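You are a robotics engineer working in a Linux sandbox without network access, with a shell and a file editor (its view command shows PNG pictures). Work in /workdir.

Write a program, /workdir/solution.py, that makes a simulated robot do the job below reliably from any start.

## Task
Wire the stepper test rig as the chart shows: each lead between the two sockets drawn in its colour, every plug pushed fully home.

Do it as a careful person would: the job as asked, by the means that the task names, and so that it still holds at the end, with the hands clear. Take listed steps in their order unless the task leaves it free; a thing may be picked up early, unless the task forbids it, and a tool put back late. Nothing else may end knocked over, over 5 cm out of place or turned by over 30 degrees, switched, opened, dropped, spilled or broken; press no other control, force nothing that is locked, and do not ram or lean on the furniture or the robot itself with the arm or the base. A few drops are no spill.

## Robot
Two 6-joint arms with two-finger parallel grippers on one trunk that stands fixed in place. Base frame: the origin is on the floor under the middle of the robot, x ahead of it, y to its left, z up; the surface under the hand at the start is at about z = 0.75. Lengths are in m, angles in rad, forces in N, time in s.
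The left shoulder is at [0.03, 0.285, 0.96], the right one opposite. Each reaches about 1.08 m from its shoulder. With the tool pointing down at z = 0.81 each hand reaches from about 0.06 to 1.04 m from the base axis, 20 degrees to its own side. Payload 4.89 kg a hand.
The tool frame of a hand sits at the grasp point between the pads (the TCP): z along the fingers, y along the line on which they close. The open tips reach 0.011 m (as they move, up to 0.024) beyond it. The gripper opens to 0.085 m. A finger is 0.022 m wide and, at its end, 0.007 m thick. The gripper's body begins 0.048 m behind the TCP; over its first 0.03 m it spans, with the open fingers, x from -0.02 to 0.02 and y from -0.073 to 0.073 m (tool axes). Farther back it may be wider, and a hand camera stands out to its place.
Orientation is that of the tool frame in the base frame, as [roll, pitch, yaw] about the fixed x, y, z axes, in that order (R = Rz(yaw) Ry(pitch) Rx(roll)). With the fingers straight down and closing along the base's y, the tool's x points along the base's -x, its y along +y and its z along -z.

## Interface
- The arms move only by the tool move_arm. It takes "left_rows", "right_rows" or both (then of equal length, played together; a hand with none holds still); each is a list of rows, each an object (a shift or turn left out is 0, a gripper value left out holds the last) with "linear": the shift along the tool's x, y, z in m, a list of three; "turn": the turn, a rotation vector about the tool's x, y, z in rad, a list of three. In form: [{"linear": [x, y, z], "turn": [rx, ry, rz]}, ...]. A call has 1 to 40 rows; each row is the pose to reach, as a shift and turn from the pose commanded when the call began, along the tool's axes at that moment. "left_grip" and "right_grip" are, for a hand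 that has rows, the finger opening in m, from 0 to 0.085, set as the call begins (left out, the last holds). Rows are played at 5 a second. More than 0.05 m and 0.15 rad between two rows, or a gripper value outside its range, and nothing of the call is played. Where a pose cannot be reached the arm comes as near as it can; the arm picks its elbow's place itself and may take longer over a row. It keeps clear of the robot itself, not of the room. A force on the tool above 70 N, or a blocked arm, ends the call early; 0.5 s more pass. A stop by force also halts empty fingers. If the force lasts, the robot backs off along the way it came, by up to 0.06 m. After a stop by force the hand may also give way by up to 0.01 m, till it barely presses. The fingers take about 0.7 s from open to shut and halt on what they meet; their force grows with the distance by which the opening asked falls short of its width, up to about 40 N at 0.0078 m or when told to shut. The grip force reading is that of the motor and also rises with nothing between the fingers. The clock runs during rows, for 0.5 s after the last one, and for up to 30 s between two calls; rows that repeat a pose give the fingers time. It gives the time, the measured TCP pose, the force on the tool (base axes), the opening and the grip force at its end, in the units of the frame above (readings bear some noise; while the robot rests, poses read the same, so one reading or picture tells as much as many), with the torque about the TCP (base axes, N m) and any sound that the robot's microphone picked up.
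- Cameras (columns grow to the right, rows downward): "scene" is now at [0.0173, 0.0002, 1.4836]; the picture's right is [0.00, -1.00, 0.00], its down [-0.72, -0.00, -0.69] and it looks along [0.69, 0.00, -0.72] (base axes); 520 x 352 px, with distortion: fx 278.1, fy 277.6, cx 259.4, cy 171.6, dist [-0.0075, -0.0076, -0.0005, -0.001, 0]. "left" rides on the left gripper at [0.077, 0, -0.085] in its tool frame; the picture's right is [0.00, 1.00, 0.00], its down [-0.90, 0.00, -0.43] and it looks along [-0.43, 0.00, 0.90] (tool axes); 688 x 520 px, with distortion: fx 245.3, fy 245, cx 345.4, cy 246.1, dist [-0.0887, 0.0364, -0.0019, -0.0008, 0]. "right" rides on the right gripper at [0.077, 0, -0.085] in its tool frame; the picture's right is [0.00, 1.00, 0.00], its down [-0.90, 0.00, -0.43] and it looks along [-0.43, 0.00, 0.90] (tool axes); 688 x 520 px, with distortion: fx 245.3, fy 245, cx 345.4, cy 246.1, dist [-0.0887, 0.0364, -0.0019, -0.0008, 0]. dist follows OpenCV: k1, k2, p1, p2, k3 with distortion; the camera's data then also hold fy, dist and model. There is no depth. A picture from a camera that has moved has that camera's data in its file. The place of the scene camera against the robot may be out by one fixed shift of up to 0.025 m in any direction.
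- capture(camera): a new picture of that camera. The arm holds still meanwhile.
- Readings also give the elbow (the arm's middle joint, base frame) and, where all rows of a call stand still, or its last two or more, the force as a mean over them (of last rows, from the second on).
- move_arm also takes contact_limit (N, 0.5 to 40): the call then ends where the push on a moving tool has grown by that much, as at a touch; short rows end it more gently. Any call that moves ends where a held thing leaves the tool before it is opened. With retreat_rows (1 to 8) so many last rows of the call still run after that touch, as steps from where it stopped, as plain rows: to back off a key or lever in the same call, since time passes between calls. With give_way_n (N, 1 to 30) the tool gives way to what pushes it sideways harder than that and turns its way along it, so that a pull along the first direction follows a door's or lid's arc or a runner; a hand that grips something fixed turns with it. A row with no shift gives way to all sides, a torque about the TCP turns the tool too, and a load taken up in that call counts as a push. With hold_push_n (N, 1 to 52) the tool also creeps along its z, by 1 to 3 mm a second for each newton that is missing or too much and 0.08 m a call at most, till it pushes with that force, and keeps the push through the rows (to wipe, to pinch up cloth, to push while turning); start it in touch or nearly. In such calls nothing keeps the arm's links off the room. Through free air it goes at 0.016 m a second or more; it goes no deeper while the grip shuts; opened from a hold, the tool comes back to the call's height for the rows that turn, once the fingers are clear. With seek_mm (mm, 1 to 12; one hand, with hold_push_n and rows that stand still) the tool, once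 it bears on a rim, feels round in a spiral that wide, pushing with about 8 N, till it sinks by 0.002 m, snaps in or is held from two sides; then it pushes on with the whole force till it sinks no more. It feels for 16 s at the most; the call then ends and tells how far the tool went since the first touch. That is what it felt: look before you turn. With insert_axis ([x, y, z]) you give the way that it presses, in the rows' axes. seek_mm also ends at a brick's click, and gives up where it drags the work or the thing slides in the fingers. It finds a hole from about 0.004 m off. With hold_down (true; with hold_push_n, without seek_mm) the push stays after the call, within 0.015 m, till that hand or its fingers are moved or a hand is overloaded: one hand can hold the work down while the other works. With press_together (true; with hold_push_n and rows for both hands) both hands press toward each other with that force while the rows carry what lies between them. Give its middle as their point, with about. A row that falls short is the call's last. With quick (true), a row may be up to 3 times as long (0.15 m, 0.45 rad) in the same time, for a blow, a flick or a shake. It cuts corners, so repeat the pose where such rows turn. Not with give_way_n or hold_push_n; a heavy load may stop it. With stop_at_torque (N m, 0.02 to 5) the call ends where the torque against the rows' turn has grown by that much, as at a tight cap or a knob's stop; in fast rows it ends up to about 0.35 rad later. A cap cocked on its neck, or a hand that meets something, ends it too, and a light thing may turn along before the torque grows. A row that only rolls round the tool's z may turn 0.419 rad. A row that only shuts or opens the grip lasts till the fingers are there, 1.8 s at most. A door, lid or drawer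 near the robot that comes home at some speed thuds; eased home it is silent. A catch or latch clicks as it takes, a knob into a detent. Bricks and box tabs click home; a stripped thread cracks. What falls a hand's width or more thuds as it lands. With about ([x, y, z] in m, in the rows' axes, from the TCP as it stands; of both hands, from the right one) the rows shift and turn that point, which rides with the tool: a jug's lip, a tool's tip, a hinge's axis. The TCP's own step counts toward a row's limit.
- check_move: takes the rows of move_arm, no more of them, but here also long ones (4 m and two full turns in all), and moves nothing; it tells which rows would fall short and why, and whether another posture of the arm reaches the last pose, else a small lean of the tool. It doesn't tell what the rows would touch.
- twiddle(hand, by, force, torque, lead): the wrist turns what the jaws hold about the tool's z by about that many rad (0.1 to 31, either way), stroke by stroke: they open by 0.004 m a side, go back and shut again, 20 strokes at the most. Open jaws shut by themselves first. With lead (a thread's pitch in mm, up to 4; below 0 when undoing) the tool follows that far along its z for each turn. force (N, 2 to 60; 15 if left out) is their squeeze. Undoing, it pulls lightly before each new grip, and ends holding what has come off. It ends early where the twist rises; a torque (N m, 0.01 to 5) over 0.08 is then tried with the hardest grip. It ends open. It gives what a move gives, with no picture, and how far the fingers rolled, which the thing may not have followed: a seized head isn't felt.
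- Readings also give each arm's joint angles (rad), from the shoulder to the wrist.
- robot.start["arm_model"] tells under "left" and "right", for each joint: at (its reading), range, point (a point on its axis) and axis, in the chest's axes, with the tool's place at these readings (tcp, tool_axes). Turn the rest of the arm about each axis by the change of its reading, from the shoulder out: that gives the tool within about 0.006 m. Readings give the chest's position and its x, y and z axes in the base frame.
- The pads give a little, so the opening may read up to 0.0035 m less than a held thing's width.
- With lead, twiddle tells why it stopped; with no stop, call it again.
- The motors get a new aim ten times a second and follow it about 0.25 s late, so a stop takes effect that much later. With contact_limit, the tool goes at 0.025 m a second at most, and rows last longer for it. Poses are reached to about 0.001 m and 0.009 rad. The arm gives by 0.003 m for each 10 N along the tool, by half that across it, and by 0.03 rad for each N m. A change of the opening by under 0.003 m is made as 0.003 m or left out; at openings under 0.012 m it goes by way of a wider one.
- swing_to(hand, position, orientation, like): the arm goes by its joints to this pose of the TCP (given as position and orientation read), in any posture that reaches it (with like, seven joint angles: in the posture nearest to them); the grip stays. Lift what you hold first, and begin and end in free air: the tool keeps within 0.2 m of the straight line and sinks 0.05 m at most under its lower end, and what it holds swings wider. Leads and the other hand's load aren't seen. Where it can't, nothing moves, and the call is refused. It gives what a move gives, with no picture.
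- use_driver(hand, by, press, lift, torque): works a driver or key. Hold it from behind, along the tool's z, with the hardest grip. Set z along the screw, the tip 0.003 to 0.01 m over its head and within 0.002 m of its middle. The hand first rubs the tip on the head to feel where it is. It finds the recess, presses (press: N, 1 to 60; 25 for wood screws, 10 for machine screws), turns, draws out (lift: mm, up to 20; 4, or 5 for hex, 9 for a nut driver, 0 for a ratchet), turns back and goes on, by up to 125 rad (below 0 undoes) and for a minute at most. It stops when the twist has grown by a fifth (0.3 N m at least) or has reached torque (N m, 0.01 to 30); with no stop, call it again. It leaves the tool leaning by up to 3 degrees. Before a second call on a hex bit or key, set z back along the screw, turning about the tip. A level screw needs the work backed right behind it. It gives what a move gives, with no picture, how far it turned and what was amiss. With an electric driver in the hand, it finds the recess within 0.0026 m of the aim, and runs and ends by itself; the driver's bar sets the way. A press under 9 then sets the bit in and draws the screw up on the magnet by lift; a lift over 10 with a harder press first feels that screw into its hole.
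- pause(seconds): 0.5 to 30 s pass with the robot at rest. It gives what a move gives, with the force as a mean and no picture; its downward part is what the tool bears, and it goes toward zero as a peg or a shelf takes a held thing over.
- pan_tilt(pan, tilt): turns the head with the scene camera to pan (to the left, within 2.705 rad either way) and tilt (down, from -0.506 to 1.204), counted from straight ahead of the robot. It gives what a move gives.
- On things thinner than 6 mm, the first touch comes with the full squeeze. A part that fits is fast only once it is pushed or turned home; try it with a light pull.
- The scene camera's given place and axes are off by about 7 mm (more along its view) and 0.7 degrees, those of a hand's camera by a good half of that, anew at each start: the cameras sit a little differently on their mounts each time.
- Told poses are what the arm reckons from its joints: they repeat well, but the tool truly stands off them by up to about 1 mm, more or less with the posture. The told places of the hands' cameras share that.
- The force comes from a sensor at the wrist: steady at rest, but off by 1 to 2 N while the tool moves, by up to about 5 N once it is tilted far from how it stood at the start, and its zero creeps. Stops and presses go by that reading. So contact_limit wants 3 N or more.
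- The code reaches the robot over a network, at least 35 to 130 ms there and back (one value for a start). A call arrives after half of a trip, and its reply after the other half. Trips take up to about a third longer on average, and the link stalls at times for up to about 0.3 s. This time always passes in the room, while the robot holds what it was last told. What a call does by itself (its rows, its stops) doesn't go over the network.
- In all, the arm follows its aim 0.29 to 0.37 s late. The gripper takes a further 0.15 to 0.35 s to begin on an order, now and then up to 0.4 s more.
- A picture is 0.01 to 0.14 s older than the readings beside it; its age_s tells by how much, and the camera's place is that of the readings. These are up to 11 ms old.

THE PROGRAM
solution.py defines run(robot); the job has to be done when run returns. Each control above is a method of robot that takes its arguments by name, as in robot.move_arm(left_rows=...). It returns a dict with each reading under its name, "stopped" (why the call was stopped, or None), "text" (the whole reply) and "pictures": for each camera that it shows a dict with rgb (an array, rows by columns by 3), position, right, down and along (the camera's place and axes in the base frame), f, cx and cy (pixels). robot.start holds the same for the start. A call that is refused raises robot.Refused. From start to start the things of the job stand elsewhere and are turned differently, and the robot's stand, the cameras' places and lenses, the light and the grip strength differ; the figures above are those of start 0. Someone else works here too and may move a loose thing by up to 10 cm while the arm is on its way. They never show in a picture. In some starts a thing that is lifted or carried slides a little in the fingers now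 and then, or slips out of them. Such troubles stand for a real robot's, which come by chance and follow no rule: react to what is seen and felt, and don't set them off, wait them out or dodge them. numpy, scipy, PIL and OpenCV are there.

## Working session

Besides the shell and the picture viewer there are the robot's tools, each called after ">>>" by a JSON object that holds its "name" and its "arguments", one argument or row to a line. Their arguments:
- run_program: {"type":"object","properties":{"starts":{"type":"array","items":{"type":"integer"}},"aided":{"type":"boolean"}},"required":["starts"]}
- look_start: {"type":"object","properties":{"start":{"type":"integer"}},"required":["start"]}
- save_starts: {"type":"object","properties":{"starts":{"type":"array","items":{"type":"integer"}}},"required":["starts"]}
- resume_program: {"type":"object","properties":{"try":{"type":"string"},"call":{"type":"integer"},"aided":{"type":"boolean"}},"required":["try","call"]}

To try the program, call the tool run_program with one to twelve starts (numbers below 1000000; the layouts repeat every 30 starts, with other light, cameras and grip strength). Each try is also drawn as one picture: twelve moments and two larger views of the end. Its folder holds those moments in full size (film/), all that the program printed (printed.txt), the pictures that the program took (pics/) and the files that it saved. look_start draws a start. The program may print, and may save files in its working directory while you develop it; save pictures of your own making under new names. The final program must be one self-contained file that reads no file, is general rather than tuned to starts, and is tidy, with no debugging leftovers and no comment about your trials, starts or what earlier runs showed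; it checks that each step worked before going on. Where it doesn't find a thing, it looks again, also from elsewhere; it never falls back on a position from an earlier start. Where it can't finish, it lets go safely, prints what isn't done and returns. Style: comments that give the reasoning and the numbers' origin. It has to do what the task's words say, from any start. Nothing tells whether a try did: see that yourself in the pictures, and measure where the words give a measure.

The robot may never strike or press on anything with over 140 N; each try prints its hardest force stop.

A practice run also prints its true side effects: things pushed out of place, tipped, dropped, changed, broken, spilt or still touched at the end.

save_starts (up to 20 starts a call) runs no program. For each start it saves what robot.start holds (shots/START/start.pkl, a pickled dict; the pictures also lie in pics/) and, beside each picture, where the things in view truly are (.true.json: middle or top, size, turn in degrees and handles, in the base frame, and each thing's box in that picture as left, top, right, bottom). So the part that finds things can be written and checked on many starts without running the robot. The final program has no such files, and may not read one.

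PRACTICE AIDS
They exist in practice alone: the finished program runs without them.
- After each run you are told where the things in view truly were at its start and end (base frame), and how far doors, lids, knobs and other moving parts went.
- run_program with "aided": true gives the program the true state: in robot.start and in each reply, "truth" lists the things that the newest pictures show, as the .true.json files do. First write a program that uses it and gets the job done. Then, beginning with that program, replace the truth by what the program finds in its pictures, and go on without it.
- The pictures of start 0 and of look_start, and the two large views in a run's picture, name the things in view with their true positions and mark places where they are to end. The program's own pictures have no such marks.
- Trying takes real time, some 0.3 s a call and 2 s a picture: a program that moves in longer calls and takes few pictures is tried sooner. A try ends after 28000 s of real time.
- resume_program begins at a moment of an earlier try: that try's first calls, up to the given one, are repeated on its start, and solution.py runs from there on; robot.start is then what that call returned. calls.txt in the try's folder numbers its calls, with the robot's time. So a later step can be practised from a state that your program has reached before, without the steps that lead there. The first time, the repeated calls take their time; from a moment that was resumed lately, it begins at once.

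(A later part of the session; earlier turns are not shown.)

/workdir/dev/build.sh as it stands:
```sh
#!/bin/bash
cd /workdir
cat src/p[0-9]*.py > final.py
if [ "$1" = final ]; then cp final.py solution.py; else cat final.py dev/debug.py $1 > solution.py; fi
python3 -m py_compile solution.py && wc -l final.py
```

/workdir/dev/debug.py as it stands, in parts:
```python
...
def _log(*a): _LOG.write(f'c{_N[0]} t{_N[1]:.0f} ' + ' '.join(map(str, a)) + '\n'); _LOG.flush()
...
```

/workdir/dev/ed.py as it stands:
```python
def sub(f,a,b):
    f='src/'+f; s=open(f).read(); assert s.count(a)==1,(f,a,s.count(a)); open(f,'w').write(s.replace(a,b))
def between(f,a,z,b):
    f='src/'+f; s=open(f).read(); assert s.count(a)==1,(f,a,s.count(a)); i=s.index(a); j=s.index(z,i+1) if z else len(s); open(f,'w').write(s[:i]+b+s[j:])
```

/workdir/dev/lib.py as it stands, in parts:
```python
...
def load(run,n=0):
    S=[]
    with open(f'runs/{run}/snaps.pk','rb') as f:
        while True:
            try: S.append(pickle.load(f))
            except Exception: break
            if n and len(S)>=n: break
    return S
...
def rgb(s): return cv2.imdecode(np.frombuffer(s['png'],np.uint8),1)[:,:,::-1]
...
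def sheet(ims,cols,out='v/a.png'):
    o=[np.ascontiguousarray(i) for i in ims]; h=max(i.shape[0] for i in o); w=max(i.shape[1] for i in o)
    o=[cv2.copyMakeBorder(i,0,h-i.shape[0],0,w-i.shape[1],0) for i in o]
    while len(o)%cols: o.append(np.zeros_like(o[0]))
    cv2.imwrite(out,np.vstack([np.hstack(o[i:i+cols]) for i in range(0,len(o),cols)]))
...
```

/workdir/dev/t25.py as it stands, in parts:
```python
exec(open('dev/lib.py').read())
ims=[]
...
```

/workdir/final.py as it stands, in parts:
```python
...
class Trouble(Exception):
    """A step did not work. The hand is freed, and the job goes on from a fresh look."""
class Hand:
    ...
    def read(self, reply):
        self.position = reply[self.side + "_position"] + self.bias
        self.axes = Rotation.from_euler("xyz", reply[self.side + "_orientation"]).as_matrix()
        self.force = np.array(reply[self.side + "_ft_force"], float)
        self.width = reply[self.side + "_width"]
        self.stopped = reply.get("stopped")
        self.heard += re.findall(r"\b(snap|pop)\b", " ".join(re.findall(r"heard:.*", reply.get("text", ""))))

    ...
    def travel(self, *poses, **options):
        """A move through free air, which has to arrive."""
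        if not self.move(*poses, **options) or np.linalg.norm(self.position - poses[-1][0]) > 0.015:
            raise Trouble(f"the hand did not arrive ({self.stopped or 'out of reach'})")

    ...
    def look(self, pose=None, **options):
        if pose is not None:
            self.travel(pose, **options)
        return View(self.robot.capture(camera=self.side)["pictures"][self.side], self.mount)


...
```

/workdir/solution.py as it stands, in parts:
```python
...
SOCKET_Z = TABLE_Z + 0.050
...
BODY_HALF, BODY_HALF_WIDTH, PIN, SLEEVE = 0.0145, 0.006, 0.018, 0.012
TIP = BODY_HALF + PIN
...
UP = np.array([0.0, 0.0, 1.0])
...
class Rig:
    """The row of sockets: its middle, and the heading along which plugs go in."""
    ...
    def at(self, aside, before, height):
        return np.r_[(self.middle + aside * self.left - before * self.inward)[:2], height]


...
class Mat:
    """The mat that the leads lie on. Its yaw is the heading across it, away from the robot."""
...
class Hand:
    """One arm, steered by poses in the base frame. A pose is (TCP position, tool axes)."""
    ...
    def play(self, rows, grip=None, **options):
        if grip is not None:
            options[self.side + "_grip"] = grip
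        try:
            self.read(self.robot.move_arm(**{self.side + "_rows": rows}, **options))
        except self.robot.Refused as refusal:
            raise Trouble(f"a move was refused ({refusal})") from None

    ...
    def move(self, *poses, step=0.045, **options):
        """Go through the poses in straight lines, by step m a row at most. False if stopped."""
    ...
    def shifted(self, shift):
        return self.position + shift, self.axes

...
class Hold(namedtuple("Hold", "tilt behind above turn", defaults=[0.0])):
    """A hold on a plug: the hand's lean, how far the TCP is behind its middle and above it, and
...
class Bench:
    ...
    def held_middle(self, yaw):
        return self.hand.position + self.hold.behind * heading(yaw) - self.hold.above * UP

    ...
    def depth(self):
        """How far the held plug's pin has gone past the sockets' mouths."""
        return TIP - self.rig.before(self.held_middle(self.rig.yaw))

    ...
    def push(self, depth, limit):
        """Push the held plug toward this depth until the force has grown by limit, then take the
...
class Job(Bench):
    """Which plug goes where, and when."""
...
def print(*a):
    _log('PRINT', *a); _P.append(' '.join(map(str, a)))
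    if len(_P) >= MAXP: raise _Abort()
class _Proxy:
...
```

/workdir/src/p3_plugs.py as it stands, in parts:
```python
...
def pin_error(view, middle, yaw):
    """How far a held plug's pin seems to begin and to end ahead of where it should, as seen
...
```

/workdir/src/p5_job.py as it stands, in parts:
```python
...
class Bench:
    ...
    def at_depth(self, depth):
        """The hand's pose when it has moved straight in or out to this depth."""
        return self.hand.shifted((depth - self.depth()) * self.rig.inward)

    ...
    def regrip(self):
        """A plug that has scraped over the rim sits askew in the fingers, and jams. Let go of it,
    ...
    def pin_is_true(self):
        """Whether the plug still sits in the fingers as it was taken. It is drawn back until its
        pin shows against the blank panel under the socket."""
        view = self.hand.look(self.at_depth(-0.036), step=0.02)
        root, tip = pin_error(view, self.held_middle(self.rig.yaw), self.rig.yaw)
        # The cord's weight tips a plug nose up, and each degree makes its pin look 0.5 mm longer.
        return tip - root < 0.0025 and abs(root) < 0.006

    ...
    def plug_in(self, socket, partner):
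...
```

>>> {"name": "run_program", "arguments": {
  "starts": [90,93,95,99,101,104,107,109,112,114],
  "aided": true
}}

```text
start 90: the program ran to its end; ended at 1091 s after 644 calls; force stops 0; side effects: none; picture: runs/019_start90/film.png
truly, at the start (base frame, m): test lead middle [0.567, 0.053, 0.759]; banana plug middle [0.69, 0.072, 0.762], turned -91.0 degrees; banana plug middle [0.689, 0.03, 0.762], turned -91.0 degrees; test lead middle [0.565, -0.115, 0.759]; banana plug middle [0.687, -0.096, 0.762], turned -91.0 degrees; banana plug middle [0.686, -0.138, 0.762], turned -91.0 degrees; test lead middle [0.562, -0.283, 0.759]; banana plug middle [0.684, -0.264, 0.762], turned -91.0 degrees; banana plug middle [0.684, -0.306, 0.762], turned -91.0 degrees; test lead middle [0.56, -0.367, 0.759]; banana plug middle [0.683, -0.348, 0.762], turned -91.0 degrees; banana plug middle [0.682, -0.39, 0.762], turned -91.0 degrees; test lead middle [0.569, 0.137, 0.759]; banana plug middle [0.691, 0.156, 0.762], turned -91.0 degrees; banana plug middle [0.691, 0.114, 0.762], turned -91.0 degrees; test lead middle [0.566, -0.031, 0.759]
truly, at the end (base frame, m): test lead middle [0.688, 0.046, 0.795]; banana plug middle [0.787, 0.178, 0.8], turned -89.0 degrees; banana plug middle [0.789, -0.078, 0.8], turned -90.0 degrees; test lead middle [0.681, 0.08, 0.792]; banana plug middle [0.787, 0.14, 0.8], turned -89.0 degrees; banana plug middle [0.788, 0.063, 0.8], turned -83.0 degrees; test lead middle [0.667, -0.005, 0.796]; banana plug middle [0.788, 0.025, 0.8], turned -90.0 degrees; banana plug middle [0.789, -0.042, 0.8], turned -90.0 degrees; test lead middle [0.677, -0.198, 0.78]; banana plug middle [0.79, -0.114, 0.8],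 turned -89.0 degrees; banana plug middle [0.791, -0.282, 0.8], turned -90.0 degrees; test lead middle [0.683, -0.247, 0.783]; banana plug middle [0.79, -0.15, 0.8], turned -89.0 degrees; banana plug middle [0.792, -0.354, 0.8], turned -90.0 degrees; test lead middle [0.675, -0.253, 0.778]
home 14 prints 8 While wiring the red lead: dropped.

start 93: the program ran to its end; ended at 1101 s after 616 calls; force stops 0; side effects: none; picture: runs/019_start93/film.png
truly, at the start (base frame, m): test lead middle [0.527, -0.052, 0.759]; banana plug middle [0.649, -0.031, 0.762], turned -90.0 degrees; banana plug middle [0.649, -0.073, 0.762], turned -90.0 degrees; test lead middle [0.527, -0.22, 0.759]; banana plug middle [0.65, -0.199, 0.762], turned -90.0 degrees; banana plug middle [0.65, -0.241, 0.762], turned -90.0 degrees; test lead middle [0.527, -0.388, 0.759]; banana plug middle [0.65, -0.367, 0.762], turned -90.0 degrees; banana plug middle [0.65, -0.409, 0.762], turned -90.0 degrees; test lead middle [0.527, -0.472, 0.759]; banana plug middle [0.649, -0.451, 0.762], turned -90.0 degrees; banana plug middle [0.65, -0.493, 0.762], turned -90.0 degrees; test lead middle [0.527, 0.032, 0.759]; banana plug middle [0.649, 0.053, 0.762], turned -90.0 degrees; banana plug middle [0.649, 0.011, 0.762], turned -90.0 degrees; test lead middle [0.527, -0.136, 0.759]
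truly, at the end (base frame, m): test lead middle [0.607, -0.092, 0.784]; banana plug middle [0.7, 0.038, 0.8], turned -88.0 degrees; banana plug middle [0.71, -0.217, 0.8], turned -88.0 degrees; test lead middle [0.585, -0.047, 0.778]; banana plug middle [0.702, 0.0, 0.8], turned -88.0 degrees; banana plug middle [0.705, -0.077, 0.8], turned -88.0 degrees; test lead middle [0.588, -0.147, 0.78]; banana plug middle [0.706, -0.115, 0.8], turned -88.0 degrees; banana plug middle [0.709, -0.181, 0.8], turned -88.0 degrees; test lead middle [0.602, -0.341, 0.78]; banana plug middle [0.712, -0.253, 0.8], turned -88.0 degrees; banana plug middle [0.718, -0.421, 0.8], turned -88.0 degrees; test lead middle [0.608, -0.395, 0.784]; banana plug middle [0.713, -0.289, 0.8], turned -88.0 degrees; banana plug middle [0.721, -0.493, 0.8], turned -88.0 degrees; test lead middle [0.601, -0.39, 0.779]
home 14 prints 5 While wiring the red lead: dropped.

start 95: the program ran to its end; ended at 937 s after 575 calls; force stops 0; side effects: none; picture: runs/019_start95/film.png
truly, at the start (base frame, m): test lead middle [0.427, -0.052, 0.759]; banana plug middle [0.55, -0.031, 0.762], turned -90.0 degrees; banana plug middle [0.55, -0.073, 0.762], turned -90.0 degrees; test lead middle [0.428, -0.22, 0.759]; banana plug middle [0.55, -0.199, 0.762], turned -90.0 degrees; banana plug middle [0.55, -0.241, 0.762], turned -90.0 degrees; test lead middle [0.428, -0.388, 0.759]; banana plug middle [0.55, -0.367, 0.762], turned -90.0 degrees; banana plug middle [0.55, -0.409, 0.762], turned -90.0 degrees; test lead middle [0.427, -0.472, 0.759]; banana plug middle [0.55, -0.451, 0.762], turned -90.0 degrees; banana plug middle [0.55, -0.493, 0.762], turned -90.0 degrees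; test lead middle [0.427, 0.032, 0.759]; banana plug middle [0.549, 0.053, 0.762], turned -90.0 degrees; banana plug middle [0.549, 0.011, 0.762], turned -90.0 degrees; test lead middle [0.428, -0.136, 0.759]
truly, at the end (base frame, m): test lead middle [0.522, -0.046, 0.785]; banana plug middle [0.611, 0.088, 0.8], turned -85.0 degrees; banana plug middle [0.631, -0.167, 0.8], turned -86.0 degrees; test lead middle [0.498, 0.002, 0.778]; banana plug middle [0.614, 0.05, 0.8], turned -86.0 degrees; banana plug middle [0.62, -0.027, 0.8], turned -86.0 degrees; test lead middle [0.506, -0.101, 0.78]; banana plug middle [0.623, -0.065, 0.8], turned -86.0 degrees; banana plug middle [0.628, -0.131, 0.8], turned -86.0 degrees; test lead middle [0.527, -0.295, 0.78]; banana plug middle [0.633, -0.203, 0.8], turned -86.0 degrees; banana plug middle [0.646, -0.371, 0.8], turned -86.0 degrees; test lead middle [0.535, -0.346, 0.784]; banana plug middle [0.636, -0.239, 0.8], turned -86.0 degrees; banana plug middle [0.652, -0.442, 0.8], turned -86.0 degrees; test lead middle [0.528, -0.35, 0.779]
home 14 prints 5 While wiring the white lead: dropped.

start 99: the program ran to its end; ended at 1011 s after 603 calls; force stops 0; side effects: none; picture: runs/019_start99/film.png
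truly, at the start (base frame, m): test lead middle [0.427, -0.052, 0.759]; banana plug middle [0.55, -0.031, 0.762], turned -90.0 degrees; banana plug middle [0.55, -0.073, 0.762], turned -90.0 degrees; test lead middle [0.428, -0.22, 0.759]; banana plug middle [0.55, -0.199, 0.762], turned -90.0 degrees; banana plug middle [0.55, -0.241, 0.762], turned -90.0 degrees; test lead middle [0.428, -0.388, 0.759]; banana plug middle [0.55, -0.367, 0.762], turned -90.0 degrees; banana plug middle [0.55, -0.409, 0.762], turned -90.0 degrees; test lead middle [0.427, -0.472, 0.759]; banana plug middle [0.55, -0.451, 0.762], turned -90.0 degrees; banana plug middle [0.55, -0.493, 0.762], turned -90.0 degrees; test lead middle [0.427, 0.032, 0.759]; banana plug middle [0.549, 0.053, 0.762], turned -90.0 degrees; banana plug middle [0.549, 0.011, 0.762], turned -90.0 degrees; test lead middle [0.428, -0.136, 0.759]
truly, at the end (base frame, m): test lead middle [0.512, -0.079, 0.785]; banana plug middle [0.608, 0.049, 0.8], turned -89.0 degrees; banana plug middle [0.612, -0.207, 0.8], turned -89.0 degrees; test lead middle [0.491, -0.03, 0.778]; banana plug middle [0.609, 0.011, 0.8], turned -89.0 degrees; banana plug middle [0.61, -0.066, 0.8], turned -89.0 degrees; test lead middle [0.492, -0.134, 0.78]; banana plug middle [0.611, -0.104, 0.8], turned -89.0 degrees; banana plug middle [0.612, -0.171, 0.8], turned -89.0 degrees; test lead middle [0.501, -0.327, 0.78]; banana plug middle [0.613, -0.243, 0.8], turned -89.0 degrees; banana plug middle [0.615, -0.411, 0.8], turned -89.0 degrees; test lead middle [0.506, -0.383, 0.784]; banana plug middle [0.613, -0.279, 0.8], turned -89.0 degrees; banana plug middle [0.616, -0.483, 0.8], turned -89.0 degrees; test lead middle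 [0.499, -0.379, 0.779]
home 14 prints 5 While wiring the red lead: dropped.

start 101: the program ran to its end; ended at 1077 s after 638 calls; force stops 0; side effects: none; picture: runs/019_start101/film.png
truly, at the start (base frame, m): test lead middle [0.527, 0.048, 0.759]; banana plug middle [0.649, 0.069, 0.762], turned -90.0 degrees; banana plug middle [0.649, 0.027, 0.762], turned -90.0 degrees; test lead middle [0.527, -0.12, 0.759]; banana plug middle [0.65, -0.099, 0.762], turned -90.0 degrees; banana plug middle [0.65, -0.141, 0.762], turned -90.0 degrees; test lead middle [0.528, -0.288, 0.759]; banana plug middle [0.65, -0.267, 0.762], turned -90.0 degrees; banana plug middle [0.65, -0.309, 0.762], turned -90.0 degrees; test lead middle [0.527, -0.372, 0.759]; banana plug middle [0.65, -0.351, 0.762], turned -90.0 degrees; banana plug middle [0.65, -0.393, 0.762], turned -90.0 degrees; test lead middle [0.527, 0.132, 0.759]; banana plug middle [0.649, 0.153, 0.762], turned -90.0 degrees; banana plug middle [0.649, 0.111, 0.762], turned -90.0 degrees; test lead middle [0.527, -0.036, 0.759]
truly, at the end (base frame, m): test lead middle [0.632, -0.017, 0.785]; banana plug middle [0.724, 0.112, 0.8], turned -87.0 degrees; banana plug middle [0.736, -0.143, 0.8], turned -88.0 degrees; test lead middle [0.609, 0.032, 0.778]; banana plug middle [0.726, 0.074, 0.8], turned -87.0 degrees; banana plug middle [0.729, -0.002, 0.8], turned -87.0 degrees; test lead middle [0.613, -0.074, 0.78]; banana plug middle [0.731, -0.04, 0.8], turned -87.0 degrees; banana plug middle [0.734, -0.107, 0.8], turned -87.0 degrees; test lead middle [0.628, -0.267, 0.78]; banana plug middle [0.738, -0.179, 0.8], turned -87.0 degrees; banana plug middle [0.745,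 -0.347, 0.8], turned -88.0 degrees; test lead middle [0.634, -0.321, 0.783]; banana plug middle [0.739, -0.215, 0.8], turned -87.0 degrees; banana plug middle [0.748, -0.419, 0.8], turned -88.0 degrees; test lead middle [0.628, -0.319, 0.778]
home 14 prints 5 While wiring the white lead: dropped.

start 104: the program ran to its end; ended at 1203 s after 726 calls; force stops 0; side effects: none; picture: runs/019_start104/film.png
truly, at the start (base frame, m): test lead middle [0.427, -0.052, 0.759]; banana plug middle [0.549, -0.031, 0.762], turned -90.0 degrees; banana plug middle [0.549, -0.073, 0.762], turned -90.0 degrees; test lead middle [0.427, -0.22, 0.759]; banana plug middle [0.55, -0.199, 0.762], turned -90.0 degrees; banana plug middle [0.55, -0.241, 0.762], turned -90.0 degrees; test lead middle [0.427, -0.388, 0.759]; banana plug middle [0.55, -0.367, 0.762], turned -90.0 degrees; banana plug middle [0.55, -0.409, 0.762], turned -90.0 degrees; test lead middle [0.427, -0.472, 0.759]; banana plug middle [0.549, -0.451, 0.762], turned -90.0 degrees; banana plug middle [0.55, -0.493, 0.762], turned -90.0 degrees; test lead middle [0.427, 0.032, 0.759]; banana plug middle [0.549, 0.053, 0.762], turned -90.0 degrees; banana plug middle [0.549, 0.011, 0.762], turned -90.0 degrees; test lead middle [0.427, -0.136, 0.759]
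truly, at the end (base frame, m): test lead middle [0.521, -0.1, 0.785]; banana plug middle [0.625, 0.024, 0.8], turned -92.0 degrees; banana plug middle [0.614, -0.232, 0.8], turned -93.0 degrees; test lead middle [0.503, -0.048, 0.778]; banana plug middle [0.623, -0.014, 0.8], turned -92.0 degrees; banana plug middle [0.62, -0.091, 0.8], turned -92.0 degrees; test lead middle [0.498, -0.155, 0.78]; banana plug middle [0.618, -0.129, 0.8], turned -92.0 degrees; banana plug middle [0.615, -0.196, 0.8], turned -92.0 degrees; test lead middle [0.495, -0.35, 0.78]; banana plug middle [0.612, -0.268, 0.8], turned -92.0 degrees; banana plug middle [0.606, -0.436, 0.8], turned -93.0 degrees; test lead middle [0.498, -0.402, 0.784]; banana plug middle [0.611, -0.304, 0.8], turned -92.0 degrees; banana plug middle [0.603, -0.508, 0.8], turned -93.0 degrees; test lead middle [0.491, -0.402, 0.778]
home 14 prints 7 While wiring the red lead: dropped.

start 107: the program ran to its end; ended at 945 s after 597 calls; force stops 0; side effects: none; picture: runs/019_start107/film.png
truly, at the start (base frame, m): test lead middle [0.414, 0.099, 0.759]; banana plug middle [0.536, 0.123, 0.762], turned -89.0 degrees; banana plug middle [0.537, 0.081, 0.762], turned -89.0 degrees; test lead middle [0.419, -0.069, 0.759]; banana plug middle [0.54, -0.045, 0.762], turned -89.0 degrees; banana plug middle [0.541, -0.087, 0.762], turned -89.0 degrees; test lead middle [0.423, -0.237, 0.759]; banana plug middle [0.545, -0.213, 0.762], turned -89.0 degrees; banana plug middle [0.546, -0.255, 0.762], turned -88.0 degrees; test lead middle [0.425, -0.32, 0.759]; banana plug middle [0.547, -0.296, 0.762], turned -89.0 degrees; banana plug middle [0.548, -0.338, 0.762], turned -89.0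 degrees; test lead middle [0.412, 0.183, 0.759]; banana plug middle [0.534, 0.207, 0.762], turned -89.0 degrees; banana plug middle [0.535, 0.165, 0.762], turned -89.0 degrees; test lead middle [0.417, 0.015, 0.759]
truly, at the end (base frame, m): test lead middle [0.542, 0.138, 0.785]; banana plug middle [0.64, 0.266, 0.8], turned -90.0 degrees; banana plug middle [0.641, 0.01, 0.8], turned -90.0 degrees; test lead middle [0.522, 0.193, 0.778]; banana plug middle [0.641, 0.228, 0.8], turned -90.0 degrees; banana plug middle [0.641, 0.151, 0.8], turned -90.0 degrees; test lead middle [0.522, 0.074, 0.78]; banana plug middle [0.641, 0.113, 0.8], turned -90.0 degrees; banana plug middle [0.641, 0.046, 0.8], turned -90.0 degrees; test lead middle [0.528, -0.114, 0.78]; banana plug middle [0.641, -0.026, 0.8], turned -90.0 degrees; banana plug middle [0.642, -0.194, 0.8], turned -90.0 degrees; test lead middle [0.532, -0.163, 0.784]; banana plug middle [0.641, -0.062, 0.8], turned -90.0 degrees; banana plug middle [0.642, -0.266, 0.8], turned -90.0 degrees; test lead middle [0.526, -0.165, 0.779]
home 14 prints 5 While wiring the red lead: dropped.

start 109: the program ran to its end; ended at 1055 s after 629 calls; force stops 0; side effects: none; picture: runs/019_start109/film.png
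truly, at the start (base frame, m): test lead middle [0.377, 0.048, 0.759]; banana plug middle [0.499, 0.069, 0.762], turned -90.0 degrees; banana plug middle [0.499, 0.027, 0.762], turned -90.0 degrees; test lead middle [0.377, -0.12, 0.759]; banana plug middle [0.5, -0.099, 0.762], turned -90.0 degrees; banana plug middle [0.5, -0.141, 0.762], turned -90.0 degrees; test lead middle [0.377, -0.288, 0.759]; banana plug middle [0.5, -0.267, 0.762], turned -90.0 degrees; banana plug middle [0.5, -0.309, 0.762], turned -90.0 degrees; test lead middle [0.377, -0.372, 0.759]; banana plug middle [0.499, -0.351, 0.762], turned -90.0 degrees; banana plug middle [0.5, -0.393, 0.762], turned -90.0 degrees; test lead middle [0.377, 0.132, 0.759]; banana plug middle [0.499, 0.153, 0.762], turned -90.0 degrees; banana plug middle [0.499, 0.111, 0.762], turned -90.0 degrees; test lead middle [0.377, -0.036, 0.759]
truly, at the end (base frame, m): test lead middle [0.474, 0.085, 0.785]; banana plug middle [0.577, 0.211, 0.8], turned -92.0 degrees; banana plug middle [0.569, -0.045, 0.8], turned -92.0 degrees; test lead middle [0.456, 0.14, 0.778]; banana plug middle [0.575, 0.173, 0.8], turned -92.0 degrees; banana plug middle [0.573, 0.096, 0.8], turned -92.0 degrees; test lead middle [0.452, 0.023, 0.78]; banana plug middle [0.572, 0.058, 0.8], turned -92.0 degrees; banana plug middle [0.57, -0.009, 0.8], turned -92.0 degrees; test lead middle [0.452, -0.165, 0.78]; banana plug middle [0.568, -0.081, 0.8], turned -92.0 degrees; banana plug middle [0.563, -0.249, 0.8], turned -92.0 degrees; test lead middle [0.454, -0.216, 0.784]; banana plug middle [0.567, -0.117, 0.8], turned -92.0 degrees; banana plug middle [0.561, -0.321, 0.8], turned -92.0 degrees; test lead middle [0.448, -0.216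, 0.779]
home 14 prints 3 While wiring the orange lead: dropped.

start 112: the program ran to its end; ended at 1451 s after 825 calls; force stops 0; side effects: none; picture: runs/019_start112/film.png
truly, at the start (base frame, m): test lead middle [0.377, -0.102, 0.759]; banana plug middle [0.5, -0.081, 0.762], turned -90.0 degrees; banana plug middle [0.5, -0.123, 0.762], turned -90.0 degrees; test lead middle [0.378, -0.27, 0.759]; banana plug middle [0.5, -0.249, 0.762], turned -90.0 degrees; banana plug middle [0.5, -0.291, 0.762], turned -90.0 degrees; test lead middle [0.378, -0.438, 0.759]; banana plug middle [0.5, -0.417, 0.762], turned -90.0 degrees; banana plug middle [0.5, -0.459, 0.762], turned -90.0 degrees; test lead middle [0.377, -0.522, 0.759]; banana plug middle [0.5, -0.501, 0.762], turned -90.0 degrees; banana plug middle [0.5, -0.543, 0.762], turned -90.0 degrees; test lead middle [0.377, -0.018, 0.759]; banana plug middle [0.499, 0.003, 0.762], turned -90.0 degrees; banana plug middle [0.5, -0.039, 0.762], turned -90.0 degrees; test lead middle [0.378, -0.186, 0.759]
truly, at the end (base frame, m): test lead middle [0.522, -0.171, 0.796]; banana plug middle [0.595, -0.267, 0.8], turned -90.0 degrees; banana plug middle [0.593, -0.011, 0.8], turned -87.0 degrees; test lead middle [0.475, -0.085, 0.779]; banana plug middle [0.594, -0.049, 0.8], turned -90.0 degrees; banana plug middle [0.594, -0.126, 0.8], turned -90.0 degrees; test lead middle [0.482, -0.206, 0.778]; banana plug middle [0.594, -0.164, 0.8], turned 91.0 degrees; banana plug middle [0.595, -0.231, 0.8], turned 90.0 degrees; test lead middle [0.483, -0.388, 0.78]; banana plug middle [0.595, -0.303, 0.8], turned -90.0 degrees; banana plug middle [0.597, -0.471, 0.8], turned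 -90.0 degrees; test lead middle [0.515, -0.4, 0.793]; banana plug middle [0.596, -0.339, 0.8], turned -90.0 degrees; banana plug middle [0.597, -0.543, 0.8], turned -90.0 degrees; test lead middle [0.481, -0.437, 0.778]
home 14 prints 11 While wiring the black lead: dropped.

start 114: the program ran to its end; ended at 987 s after 589 calls; force stops 0; side effects: none; picture: runs/019_start114/film.png
truly, at the start (base frame, m): test lead middle [0.577, 0.048, 0.759]; banana plug middle [0.699, 0.069, 0.762], turned -90.0 degrees; banana plug middle [0.699, 0.027, 0.762], turned -90.0 degrees; test lead middle [0.577, -0.12, 0.759]; banana plug middle [0.7, -0.099, 0.762], turned -90.0 degrees; banana plug middle [0.7, -0.141, 0.762], turned -90.0 degrees; test lead middle [0.577, -0.288, 0.759]; banana plug middle [0.7, -0.267, 0.762], turned -90.0 degrees; banana plug middle [0.7, -0.309, 0.762], turned -90.0 degrees; test lead middle [0.577, -0.372, 0.759]; banana plug middle [0.699, -0.351, 0.762], turned -90.0 degrees; banana plug middle [0.7, -0.393, 0.762], turned -90.0 degrees; test lead middle [0.577, 0.132, 0.759]; banana plug middle [0.699, 0.153, 0.762], turned -90.0 degrees; banana plug middle [0.699, 0.111, 0.762], turned -90.0 degrees; test lead middle [0.577, -0.036, 0.759]
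truly, at the end (base frame, m): test lead middle [0.698, 0.052, 0.785]; banana plug middle [0.803, 0.176, 0.8], turned -92.0 degrees; banana plug middle [0.791, -0.08, 0.8], turned -93.0 degrees; test lead middle [0.681, 0.109, 0.778]; banana plug middle [0.801, 0.138, 0.8], turned -93.0 degrees; banana plug middle [0.797, 0.061, 0.8], turned -93.0 degrees; test lead middle [0.675, -0.001, 0.78]; banana plug middle [0.796, 0.023, 0.8], turned -93.0 degrees; banana plug middle [0.793, -0.044, 0.8], turned -93.0 degrees; test lead middle [0.672, -0.196, 0.78]; banana plug middle [0.789, -0.116, 0.8], turned -92.0 degrees; banana plug middle [0.782, -0.284, 0.8], turned -93.0 degrees; test lead middle [0.674, -0.249, 0.784]; banana plug middle [0.788, -0.152, 0.8], turned -93.0 degrees; banana plug middle [0.779, -0.355, 0.8], turned -93.0 degrees; test lead middle [0.667, -0.249, 0.779]
home 14 prints 6 While wiring the white lead: dropped.
```

```bash
cd /workdir; grep PRINT runs/019_*/log.txt | grep -v "All seven\|dropped" | sed 's/runs.019_start//; s/.log.txt//; s/PRINT While wiring the//' ; grep -c TUG runs/019_*/log.txt | sed 's/runs.019_start//; s/.log.txt//' | tr '\n' ' '; python3 dev/ins4.py runs/019_* 2>&1 | grep -v "^\[\|^ \[" | cut -c1-120 | grep "^    " | tr -s ' ' | tr '\n' ';' ; ls runs/019_start90/film | tr '\n' ' '
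```

```text
101:c354 t614  black lead: the plug did not go into DRIVER GND.
104:c332 t548  white lead: something lies under the fingers.
104:c348 t569  white lead: something lies under the fingers.
112:c347 t602  black lead: the plug did not go into SUPPLY -.
112:c369 t643  black lead: the plug did not go into SUPPLY -.
112:c391 t684  black lead: the plug did not go into SUPPLY -.
112:c413 t727  black lead: the plug did not go into SUPPLY -.
112:c435 t770  black lead: the plug did not go into SUPPLY -.
112:c457 t810  black lead: the plug did not go into SUPPLY -.
112:c479 t854  black lead: the plug did not go into SUPPLY -.
114:c202 t335  white lead: something lies under the fingers.
114:c210 t352  white lead: something lies under the fingers.
90:c157 t269  red lead: something lies under the fingers.
90:c167 t286  red lead: something lies under the fingers.
90:c535 t924  green lead: the plug did not go into MOTOR 3.
101:0 104:1 107:0 109:0 112:3 114:1 90:2 93:1 95:0 99:0  [8] LOST ; [9] p5 <64 t-8.1 l-2.5> S12(+0.1,+1.6); [3] LOST ; [4] p10 p20 G p20 G p22 ; [9] p1; [8] p1 <59 t-2.1 l-0.4> S11(-0.4,+1.1) G p18! ; [11] p1 <78 t-3.9 l-4.1> S12(+0.3,+0.6) G p17!; [1] p1 <24 t-4.3 l-4.0> S13(-0.4,-0.1) G p18! ; [7] LOST ; [8] p2 <67 t-12.0 l-11.6> S6(-0.6,+0.4) ; [9] p4 <70 t-9.5 l-10.3> S6(-0.4,+0.5) ; [10] p2 <73 t-4.8 l-4.4> S8(-0.1,+2.3) ; [11] p1 <76 t-12.5 l-11.5> S7(+0.6,+3.8) ; [12] p2 <79 t-10.5 l-11.3> S9(+0.9,+4.1) ; [13] p3 <82 t-12.0 l-11.6> S7(-0.6,+1.5) ; [14] p3 <85 t-12.1 l-11.6> S7(-0.1,+2.1) ; [15] LOST ; [21] p9 p13 G p18! ; [23] p-1 <127 t-9.8 l-10.5> S12(-1.0,-0.9) G p17!; [3] LOST ; [5] p10 p13 G p19!; [1] LOST ; [2] p2 <33 t-12.3 l-11.8> S7(-0.7,+2.8) ; [16] LOST ; [17] p1 <97 t-10.3 l-11.9> S6(-0.3,+3.1); [1] LOST; [3] LOST ; [4] LOST ; [15] p10 p12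 G p16!; [1] p-0 <26 t-11.6 l-11.0> S12(-1.0,+0.4) G p18! ; [4] LOST ; [5] p4 <49 t-1.4 l-1.5> S14(+0.3,+0.7) G p19! ; [15] LOST;00_0s.png 01_36s.png 02_83s.png 03_120s.png 04_173s.png 05_247s.png 06_392s.png 07_539s.png 08_663s.png 09_776s.png 10_961s.png 11_1091s.png 
```

View /workdir/runs/019_start90/film.png

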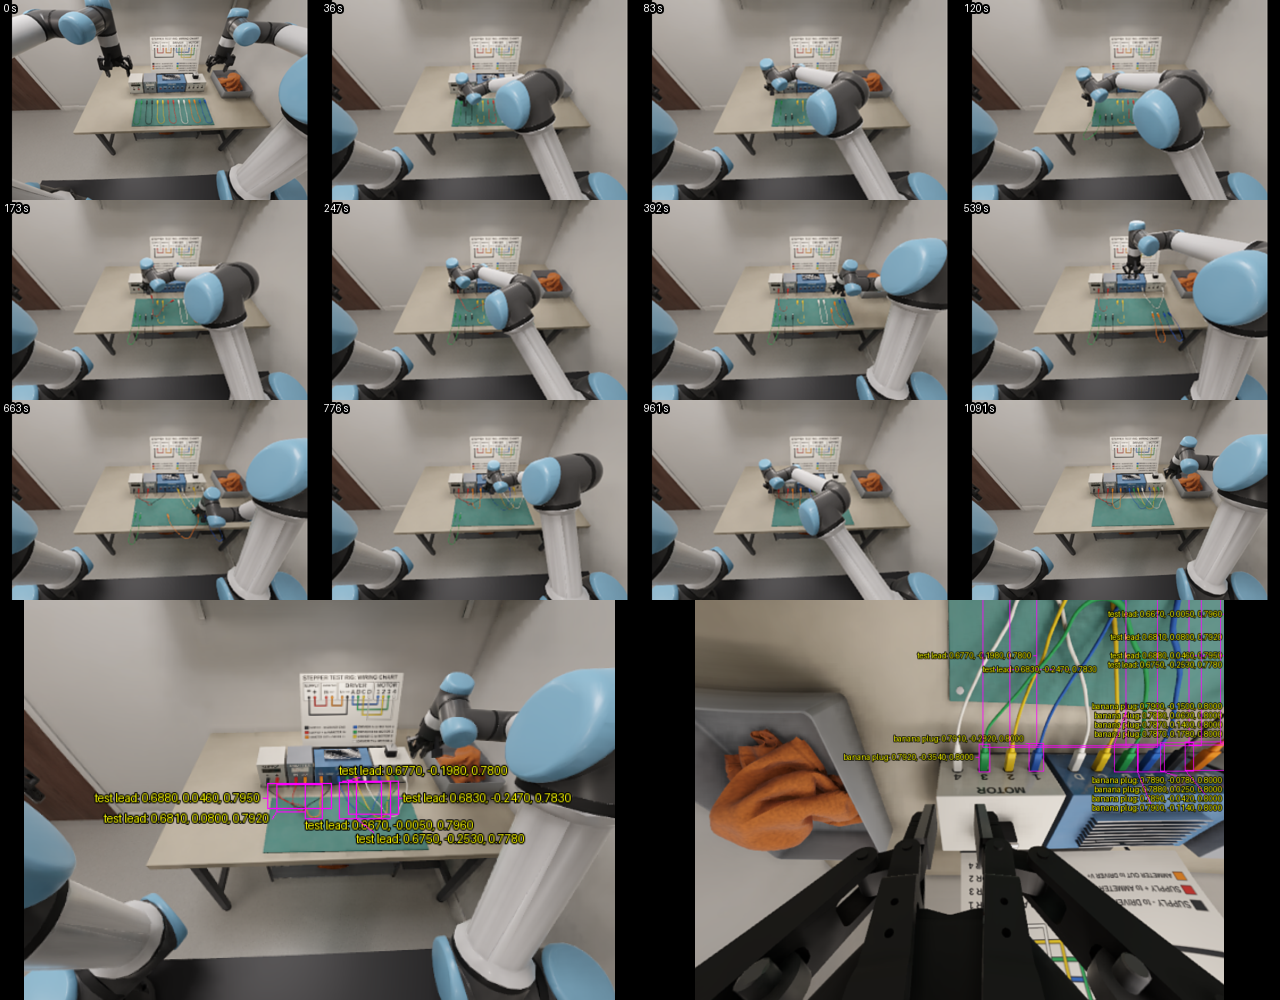

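```bash
cd /workdir; python3 - <<'E'
exec(open('dev/lib.py').read())
S=load('019_start112'); ims=[]
for i in (66,67,69,70,75,76,84,85):
    im=rgb(S[i])[90:330,225:465,::-1].astype(np.float32); im=np.clip(im*1.4,0,255).astype(np.uint8)
    im=cv2.resize(im,None,fx=1.6,fy=1.6,interpolation=cv2.INTER_CUBIC); cv2.putText(im,str(i),(4,20),0,0.6,(0,255,255),2); ims.append(im)
sheet(ims,4)
E
```

```text
(no output)
```

View /workdir/v/a.png

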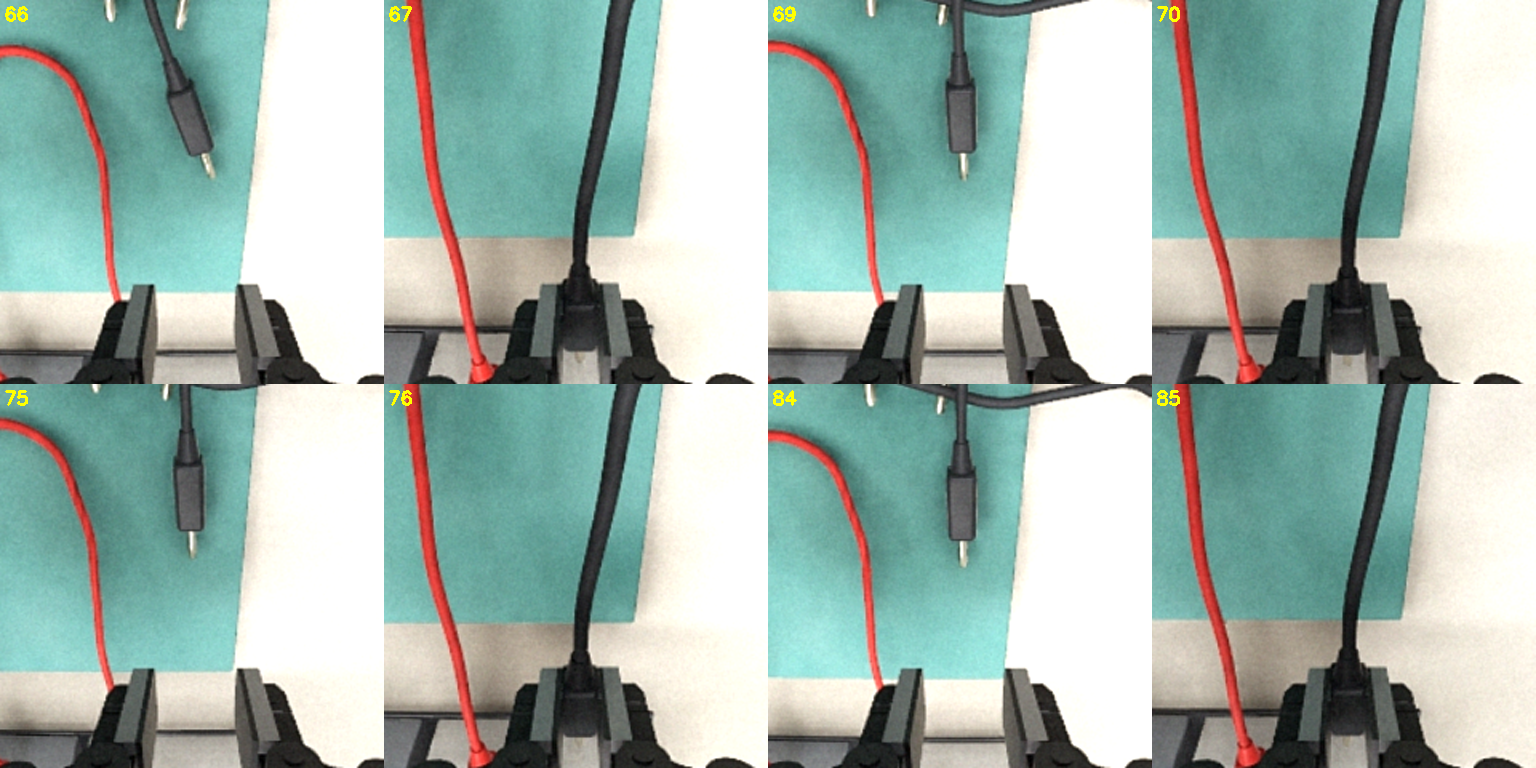

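```bash
cd /workdir; sed -n '357,360p' runs/019_start112/calls.txt; python3 - <<'E'
exec(open('dev/lib.py').read())
s=load('019_start112',70)[-1]
open('dev/x_res.py','w').write(f'''
def _setup(robot):
    job = Job.__new__(Job); _JOB[0] = job; job.robot = robot; job.home = set(); job.felt = []; job.entangled = False
    job.rig = Rig({s['rig'][0].tolist()}, {s['rig'][1]}); job.mat = Mat({s['mat'][0][:2].tolist()}, {s['mat'][1]})
    hand = job.hand = Hand.__new__(Hand); hand.robot, hand.side, hand.mount, hand.heard, hand.bias = robot, 'right', np.array({s['mount'].tolist()}), [], np.zeros(3)
    hand.read(robot.start); hand.bias[:2] = (job.rig.at(0.2866, 0.0441, 0) - hand.position)[:2]; hand.read(robot.start)
    job.hold = Hold(np.radians(15), 0.0075, 0.0212); job.unloaded = hand.force
    return job
def _seek(job):
    job.push(0.011, 9); rim = job.depth(); hand = job.hand
    hand.play([{{"linear": [0.0, 0.0, 0.0]}}] * 2, hold_push_n=11, seek_mm=5, insert_axis=(job.rig.inward @ hand.axes).tolist())
    return rim
def _pitch(job, angle):
    hand, rig = job.hand, job.rig
    tip = job.held_middle(rig.yaw) + TIP * rig.inward; turn = Rotation.from_rotvec(-angle * rig.left).as_matrix()
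    hand.move((tip + turn @ (hand.position - tip), turn @ hand.axes))
def run(robot):
    job = _setup(_Proxy(robot)); exec(EXP, globals(), dict(job=job, hand=job.hand, rig=job.rig))
    _bi.print(*[re.sub(r'stopped.*?(?=heard|$)', 'stop ', l[l.index(' ', 4):]).replace('. move', '') for l in open('log.txt').read().splitlines()], sep='\\n')
''')
E
cat > dev/exp.sh <<'E'
#!/bin/bash
cd /workdir; dev/build.sh dev/x_res.py >/dev/null; python3 -c "import sys; open('solution.py','a').write('\nEXP = '+repr(sys.stdin.read())+'\n')"
E
chmod +x dev/exp.sh; dev/exp.sh <<'E'
rim=_seek(job)
hand.move(hand.shifted((SOCKET_Z + job.hold.above - hand.position[2]) * UP))
job.push(rim+0.013,12)
job.push(PIN+0.008,19)
E
```

```text
357 621.1 s move_arm
358 622.0 s move_arm
359 623.0 s move_arm
360 624.5 s move_arm
```

>>> {"name": "resume_program", "arguments": {
  "try": "019_start112",
  "call": 359,
  "aided": true
}}

```text
start 112: the program ran to its end; ended at 644 s after 5 calls; force stops 0; side effects: rig lead black a is still touched; picture: runs/020_start112/film.png
truly, at the start (base frame, m): test lead middle [0.377, -0.102, 0.759]; banana plug middle [0.5, -0.081, 0.762], turned -90.0 degrees; banana plug middle [0.5, -0.123, 0.762], turned -90.0 degrees; test lead middle [0.378, -0.27, 0.759]; banana plug middle [0.5, -0.249, 0.762], turned -90.0 degrees; banana plug middle [0.5, -0.291, 0.762], turned -90.0 degrees; test lead middle [0.378, -0.438, 0.759]; banana plug middle [0.5, -0.417, 0.762], turned -90.0 degrees; banana plug middle [0.5, -0.459, 0.762], turned -90.0 degrees; test lead middle [0.377, -0.522, 0.759]; banana plug middle [0.5, -0.501, 0.762], turned -90.0 degrees; banana plug middle [0.5, -0.543, 0.762], turned -90.0 degrees; test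 lead middle [0.377, -0.018, 0.759]; banana plug middle [0.499, 0.003, 0.762], turned -90.0 degrees; banana plug middle [0.5, -0.039, 0.762], turned -90.0 degrees; test lead middle [0.378, -0.186, 0.759]
truly, at the end (base frame, m): test lead middle [0.43, 0.001, 0.79]; banana plug middle [0.582, -0.01, 0.803], turned 89.0 degrees; banana plug middle [0.349, -0.126, 0.762], turned 75.0 degrees; test lead middle [0.475, -0.085, 0.779]; banana plug middle [0.593, -0.049, 0.8], turned -90.0 degrees; banana plug middle [0.594, -0.126, 0.8], turned -90.0 degrees; test lead middle [0.236, -0.441, 0.748]; banana plug middle [0.356, -0.417, 0.762], turned -91.0 degrees; banana plug middle [0.357, -0.46, 0.762], turned -89.0 degrees; test lead middle [0.236, -0.521, 0.748]; banana plug middle [0.357, -0.5, 0.762], turned -94.0 degrees; banana plug middle [0.357, -0.54, 0.762], turned -89.0 degrees; test lead middle [0.247, -0.014, 0.75]; banana plug middle [0.368, -0.016, 0.762], turned -101.0 degrees; banana plug middle [0.365, -0.044, 0.762], turned -92.0 degrees; test lead middle [0.481, -0.437, 0.779]
    4 {'contact_l': 9} u285.9 d35.9 z822.3 F [ 0.9  0.8 -0.4] w11.9 g30 stop 
    2 {'hold_push': 11, 'seek_mm': 5} u286.8 d32.8 z823.4 F [ 0.  -0.1 -0.3] w11.9 g30 stop 
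    1  u286.7 d32.9 z823.2 F [-1.3 -0.4  3.4] w11.9 g31 
    3 {'contact_l': 12} u286.7 d32.8 z823.2 F [-0.8  0.   1.2] w11.9 g31 stop 
    5 {'contact_l': 19} u286.8 d32.6 z823.1 F [-1.4  0.1  1.2] w11.9 g31 stop
```

```bash
cd /workdir; dev/exp.sh <<'E'
rim=_seek(job)
_pitch(job, np.radians(5))
job.push(rim+0.013,12)
job.push(PIN+0.008,19)
E
```

```text
(no output)
```

>>> {"name": "resume_program", "arguments": {
  "try": "019_start112",
  "call": 359,
  "aided": true
}}

```text
start 112: the program ran to its end; ended at 643 s after 5 calls; force stops 0; side effects: rig lead black a is still touched; picture: runs/021_start112/film.png
truly, at the start (base frame, m): test lead middle [0.377, -0.102, 0.759]; banana plug middle [0.5, -0.081, 0.762], turned -90.0 degrees; banana plug middle [0.5, -0.123, 0.762], turned -90.0 degrees; test lead middle [0.378, -0.27, 0.759]; banana plug middle [0.5, -0.249, 0.762], turned -90.0 degrees; banana plug middle [0.5, -0.291, 0.762], turned -90.0 degrees; test lead middle [0.378, -0.438, 0.759]; banana plug middle [0.5, -0.417, 0.762], turned -90.0 degrees; banana plug middle [0.5, -0.459, 0.762], turned -90.0 degrees; test lead middle [0.377, -0.522, 0.759]; banana plug middle [0.5, -0.501, 0.762], turned -90.0 degrees; banana plug middle [0.5, -0.543, 0.762], turned -90.0 degrees; test lead middle [0.377, -0.018, 0.759]; banana plug middle [0.499, 0.003, 0.762], turned -90.0 degrees; banana plug middle [0.5, -0.039, 0.762], turned -90.0 degrees; test lead middle [0.378, -0.186, 0.759]
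truly, at the end (base frame, m): test lead middle [0.432, -0.002, 0.788]; banana plug middle [0.585, -0.011, 0.801], turned 92.0 degrees; banana plug middle [0.349, -0.126, 0.762], turned 75.0 degrees; test lead middle [0.475, -0.085, 0.779]; banana plug middle [0.593, -0.049, 0.8], turned -90.0 degrees; banana plug middle [0.594, -0.126, 0.8], turned -90.0 degrees; test lead middle [0.247, -0.014, 0.75]; banana plug middle [0.368, -0.016, 0.762], turned -101.0 degrees; banana plug middle [0.365, -0.044, 0.762], turned -92.0 degrees; stepper test rig middle [0.664, -0.289, 0.832], turned -90.0 degrees; lead board middle [0.408, -0.27, 0.753], turned -90.0 degrees; wiring chart middle [0.843, -0.178, 0.933], turned -92.0 degrees
    4 {'contact_l': 9} u286.1 d34.9 z822.3 F [ 1.5 -0.3 -0.4] w11.9 g30 stop 
    2 {'hold_push': 11, 'seek_mm': 5} u285.3 d32.4 z823.4 F [-0.1 -0.8  0.3] w11.9 g30 stop 
    1  u285.2 d34.5 z820.6 F [-2.4 -0.5  0.7] w11.9 g31 
    4 {'contact_l': 12} u285.0 d30.9 z820.4 F [ 0.   0.5 -1.3] w11.9 g31 stop 
    5 {'contact_l': 19} u285.0 d30.5 z820.2 F [ 0.2  0.8 -1.6] w11.9 g30 stop
```

```bash
cd /workdir; dev/exp.sh <<'E'
rim=_seek(job)
tip=(job.held_middle(rig.yaw)+TIP*rig.inward-hand.position)@hand.axes
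ax=(-rig.left@hand.axes)
try:
    hand.play([{"turn":(a*ax).tolist()} for a in (0.03,0.06,0.09,0.12,0.15,0.12,0.09,0.06,0.03,0.0)],about=tip.tolist(),hold_push_n=12,insert_axis=(rig.inward@hand.axes).tolist())
except Trouble as t: _log('x x',t)
_log('x x',job.depth())
E
```

```text
(no output)
```

>>> {"name": "resume_program", "arguments": {
  "try": "019_start112",
  "call": 359,
  "aided": true
}}

```text
start 112: the program ran to its end; ended at 642 s after 3 calls; force stops 0; side effects: rig lead black a is still touched; picture: runs/022_start112/film.png
truly, at the start (base frame, m): test lead middle [0.377, -0.102, 0.759]; banana plug middle [0.5, -0.081, 0.762], turned -90.0 degrees; banana plug middle [0.5, -0.123, 0.762], turned -90.0 degrees; test lead middle [0.378, -0.27, 0.759]; banana plug middle [0.5, -0.249, 0.762], turned -90.0 degrees; banana plug middle [0.5, -0.291, 0.762], turned -90.0 degrees; test lead middle [0.378, -0.438, 0.759]; banana plug middle [0.5, -0.417, 0.762], turned -90.0 degrees; banana plug middle [0.5, -0.459, 0.762], turned -90.0 degrees; test lead middle [0.377, -0.522, 0.759]; banana plug middle [0.5, -0.501, 0.762], turned -90.0 degrees; banana plug middle [0.5, -0.543, 0.762], turned -90.0 degrees; test lead middle [0.377, -0.018, 0.759]; banana plug middle [0.499, 0.003, 0.762], turned -90.0 degrees; banana plug middle [0.5, -0.039, 0.762], turned -90.0 degrees; test lead middle [0.378, -0.186, 0.759]
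truly, at the end (base frame, m): test lead middle [0.433, -0.002, 0.788]; banana plug middle [0.587, -0.011, 0.801], turned 92.0 degrees; banana plug middle [0.349, -0.126, 0.762], turned 85.0 degrees; test lead middle [0.475, -0.085, 0.779]; banana plug middle [0.593, -0.049, 0.8], turned -90.0 degrees; banana plug middle [0.594, -0.126, 0.8], turned -90.0 degrees; test lead middle [0.247, -0.014, 0.75]; banana plug middle [0.368, -0.016, 0.762], turned -101.0 degrees; banana plug middle [0.365, -0.044, 0.762], turned -92.0 degrees; stepper test rig middle [0.664, -0.289, 0.832], turned -90.0 degrees; lead board middle [0.408, -0.27, 0.753], turned -90.0 degrees; wiring chart middle [0.843, -0.178, 0.933], turned -92.0 degrees
    4 {'contact_l': 9} u286.1 d34.9 z822.3 F [ 1.5 -0.3 -0.4] w11.9 g30 stop 
    2 {'hold_push': 11, 'seek_mm': 5} u285.3 d32.4 z823.4 F [-0.1 -0.8  0.3] w11.9 g30 stop 
    10 {'about': [-0.03444152477652079, -0.0007561004668549315, 0.02937089857584085], 'hold_push': 12} u285.2 d27.1 z820.7 F [-8.9 -0.3 -5.2] w11.9 g31 
 x x 0.012891005234766658
```

```bash
cd /workdir; cat > /tmp/e.py <<'E'
exec(open('dev/ed.py').read())
between('p5_job.py','    def pin_is_true(self):','    def plug_in(','''    def measure_slide(self):
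        """How far the plug has slid back in the fingers. It is drawn away from the socket until
        its pin shows against the blank panel below."""
        view = self.hand.look(self.at_depth(-0.036), step=0.02)
        root, tip = pin_error(view, self.held_middle(self.rig.yaw), self.rig.yaw)
        # Each degree that the plug has tipped nose up makes its pin look 0.5 mm longer. From 5
        # degrees on, feeling for the hole would only turn it over in the fingers.
        if tip - root > 0.0025 or abs(root) > 0.006:
            raise Trouble("the plug has shifted in the fingers")
        return max(-root, 0.0)

    def enter(self):
        """Push the pin about half way into the socket before it. False if it finds no way in."""
        hand, rig = self.hand, self.rig
        # In line, the pin slides in with 4 to 8 N; more than that means it has met the rim.
        self.push(0.011, 9)
        rim = self.depth()
        if rim > 0.007:
            return True
        # The depth at which the pin's tip truly passes the panel's face.
        face = min(rim, self.measure_slide())
        hand.travel(self.at_depth(rim - 0.002), step=0.01)
        hand.play([{"linear": [0.0, 0.0, 0.0]}] * 2, hold_push_n=11, seek_mm=5,
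                  insert_axis=(rig.inward @ hand.axes).tolist())
        # The feeling stops by itself when the pin sinks in.
        if not hand.stopped:
            return False
        if self.depth() < face + 0.009 and self.held_middle(rig.yaw)[2] > SOCKET_Z:
            self.rock()
        # The socket bears the plug only once 8 mm of the pin are in it. If the hand has gone
        # farther than the pin is long, the plug has given way in the fingers.
        if not 0.008 < self.depth() - face < PIN:
            return False
        self.regrip()
        return True

''')
E
python3 /tmp/e.py; dev/exp.sh <<'E'
job.felt=[0.0]
hand.heard.clear()
e=job.enter(); _log('x x',e,job.depth())
for limit in (19,21,25):
    if 'snap' in hand.heard or not e: break
    if limit>19: job.regrip()
    job.push(PIN+0.008,limit)
E
```

```text
(no output)
```

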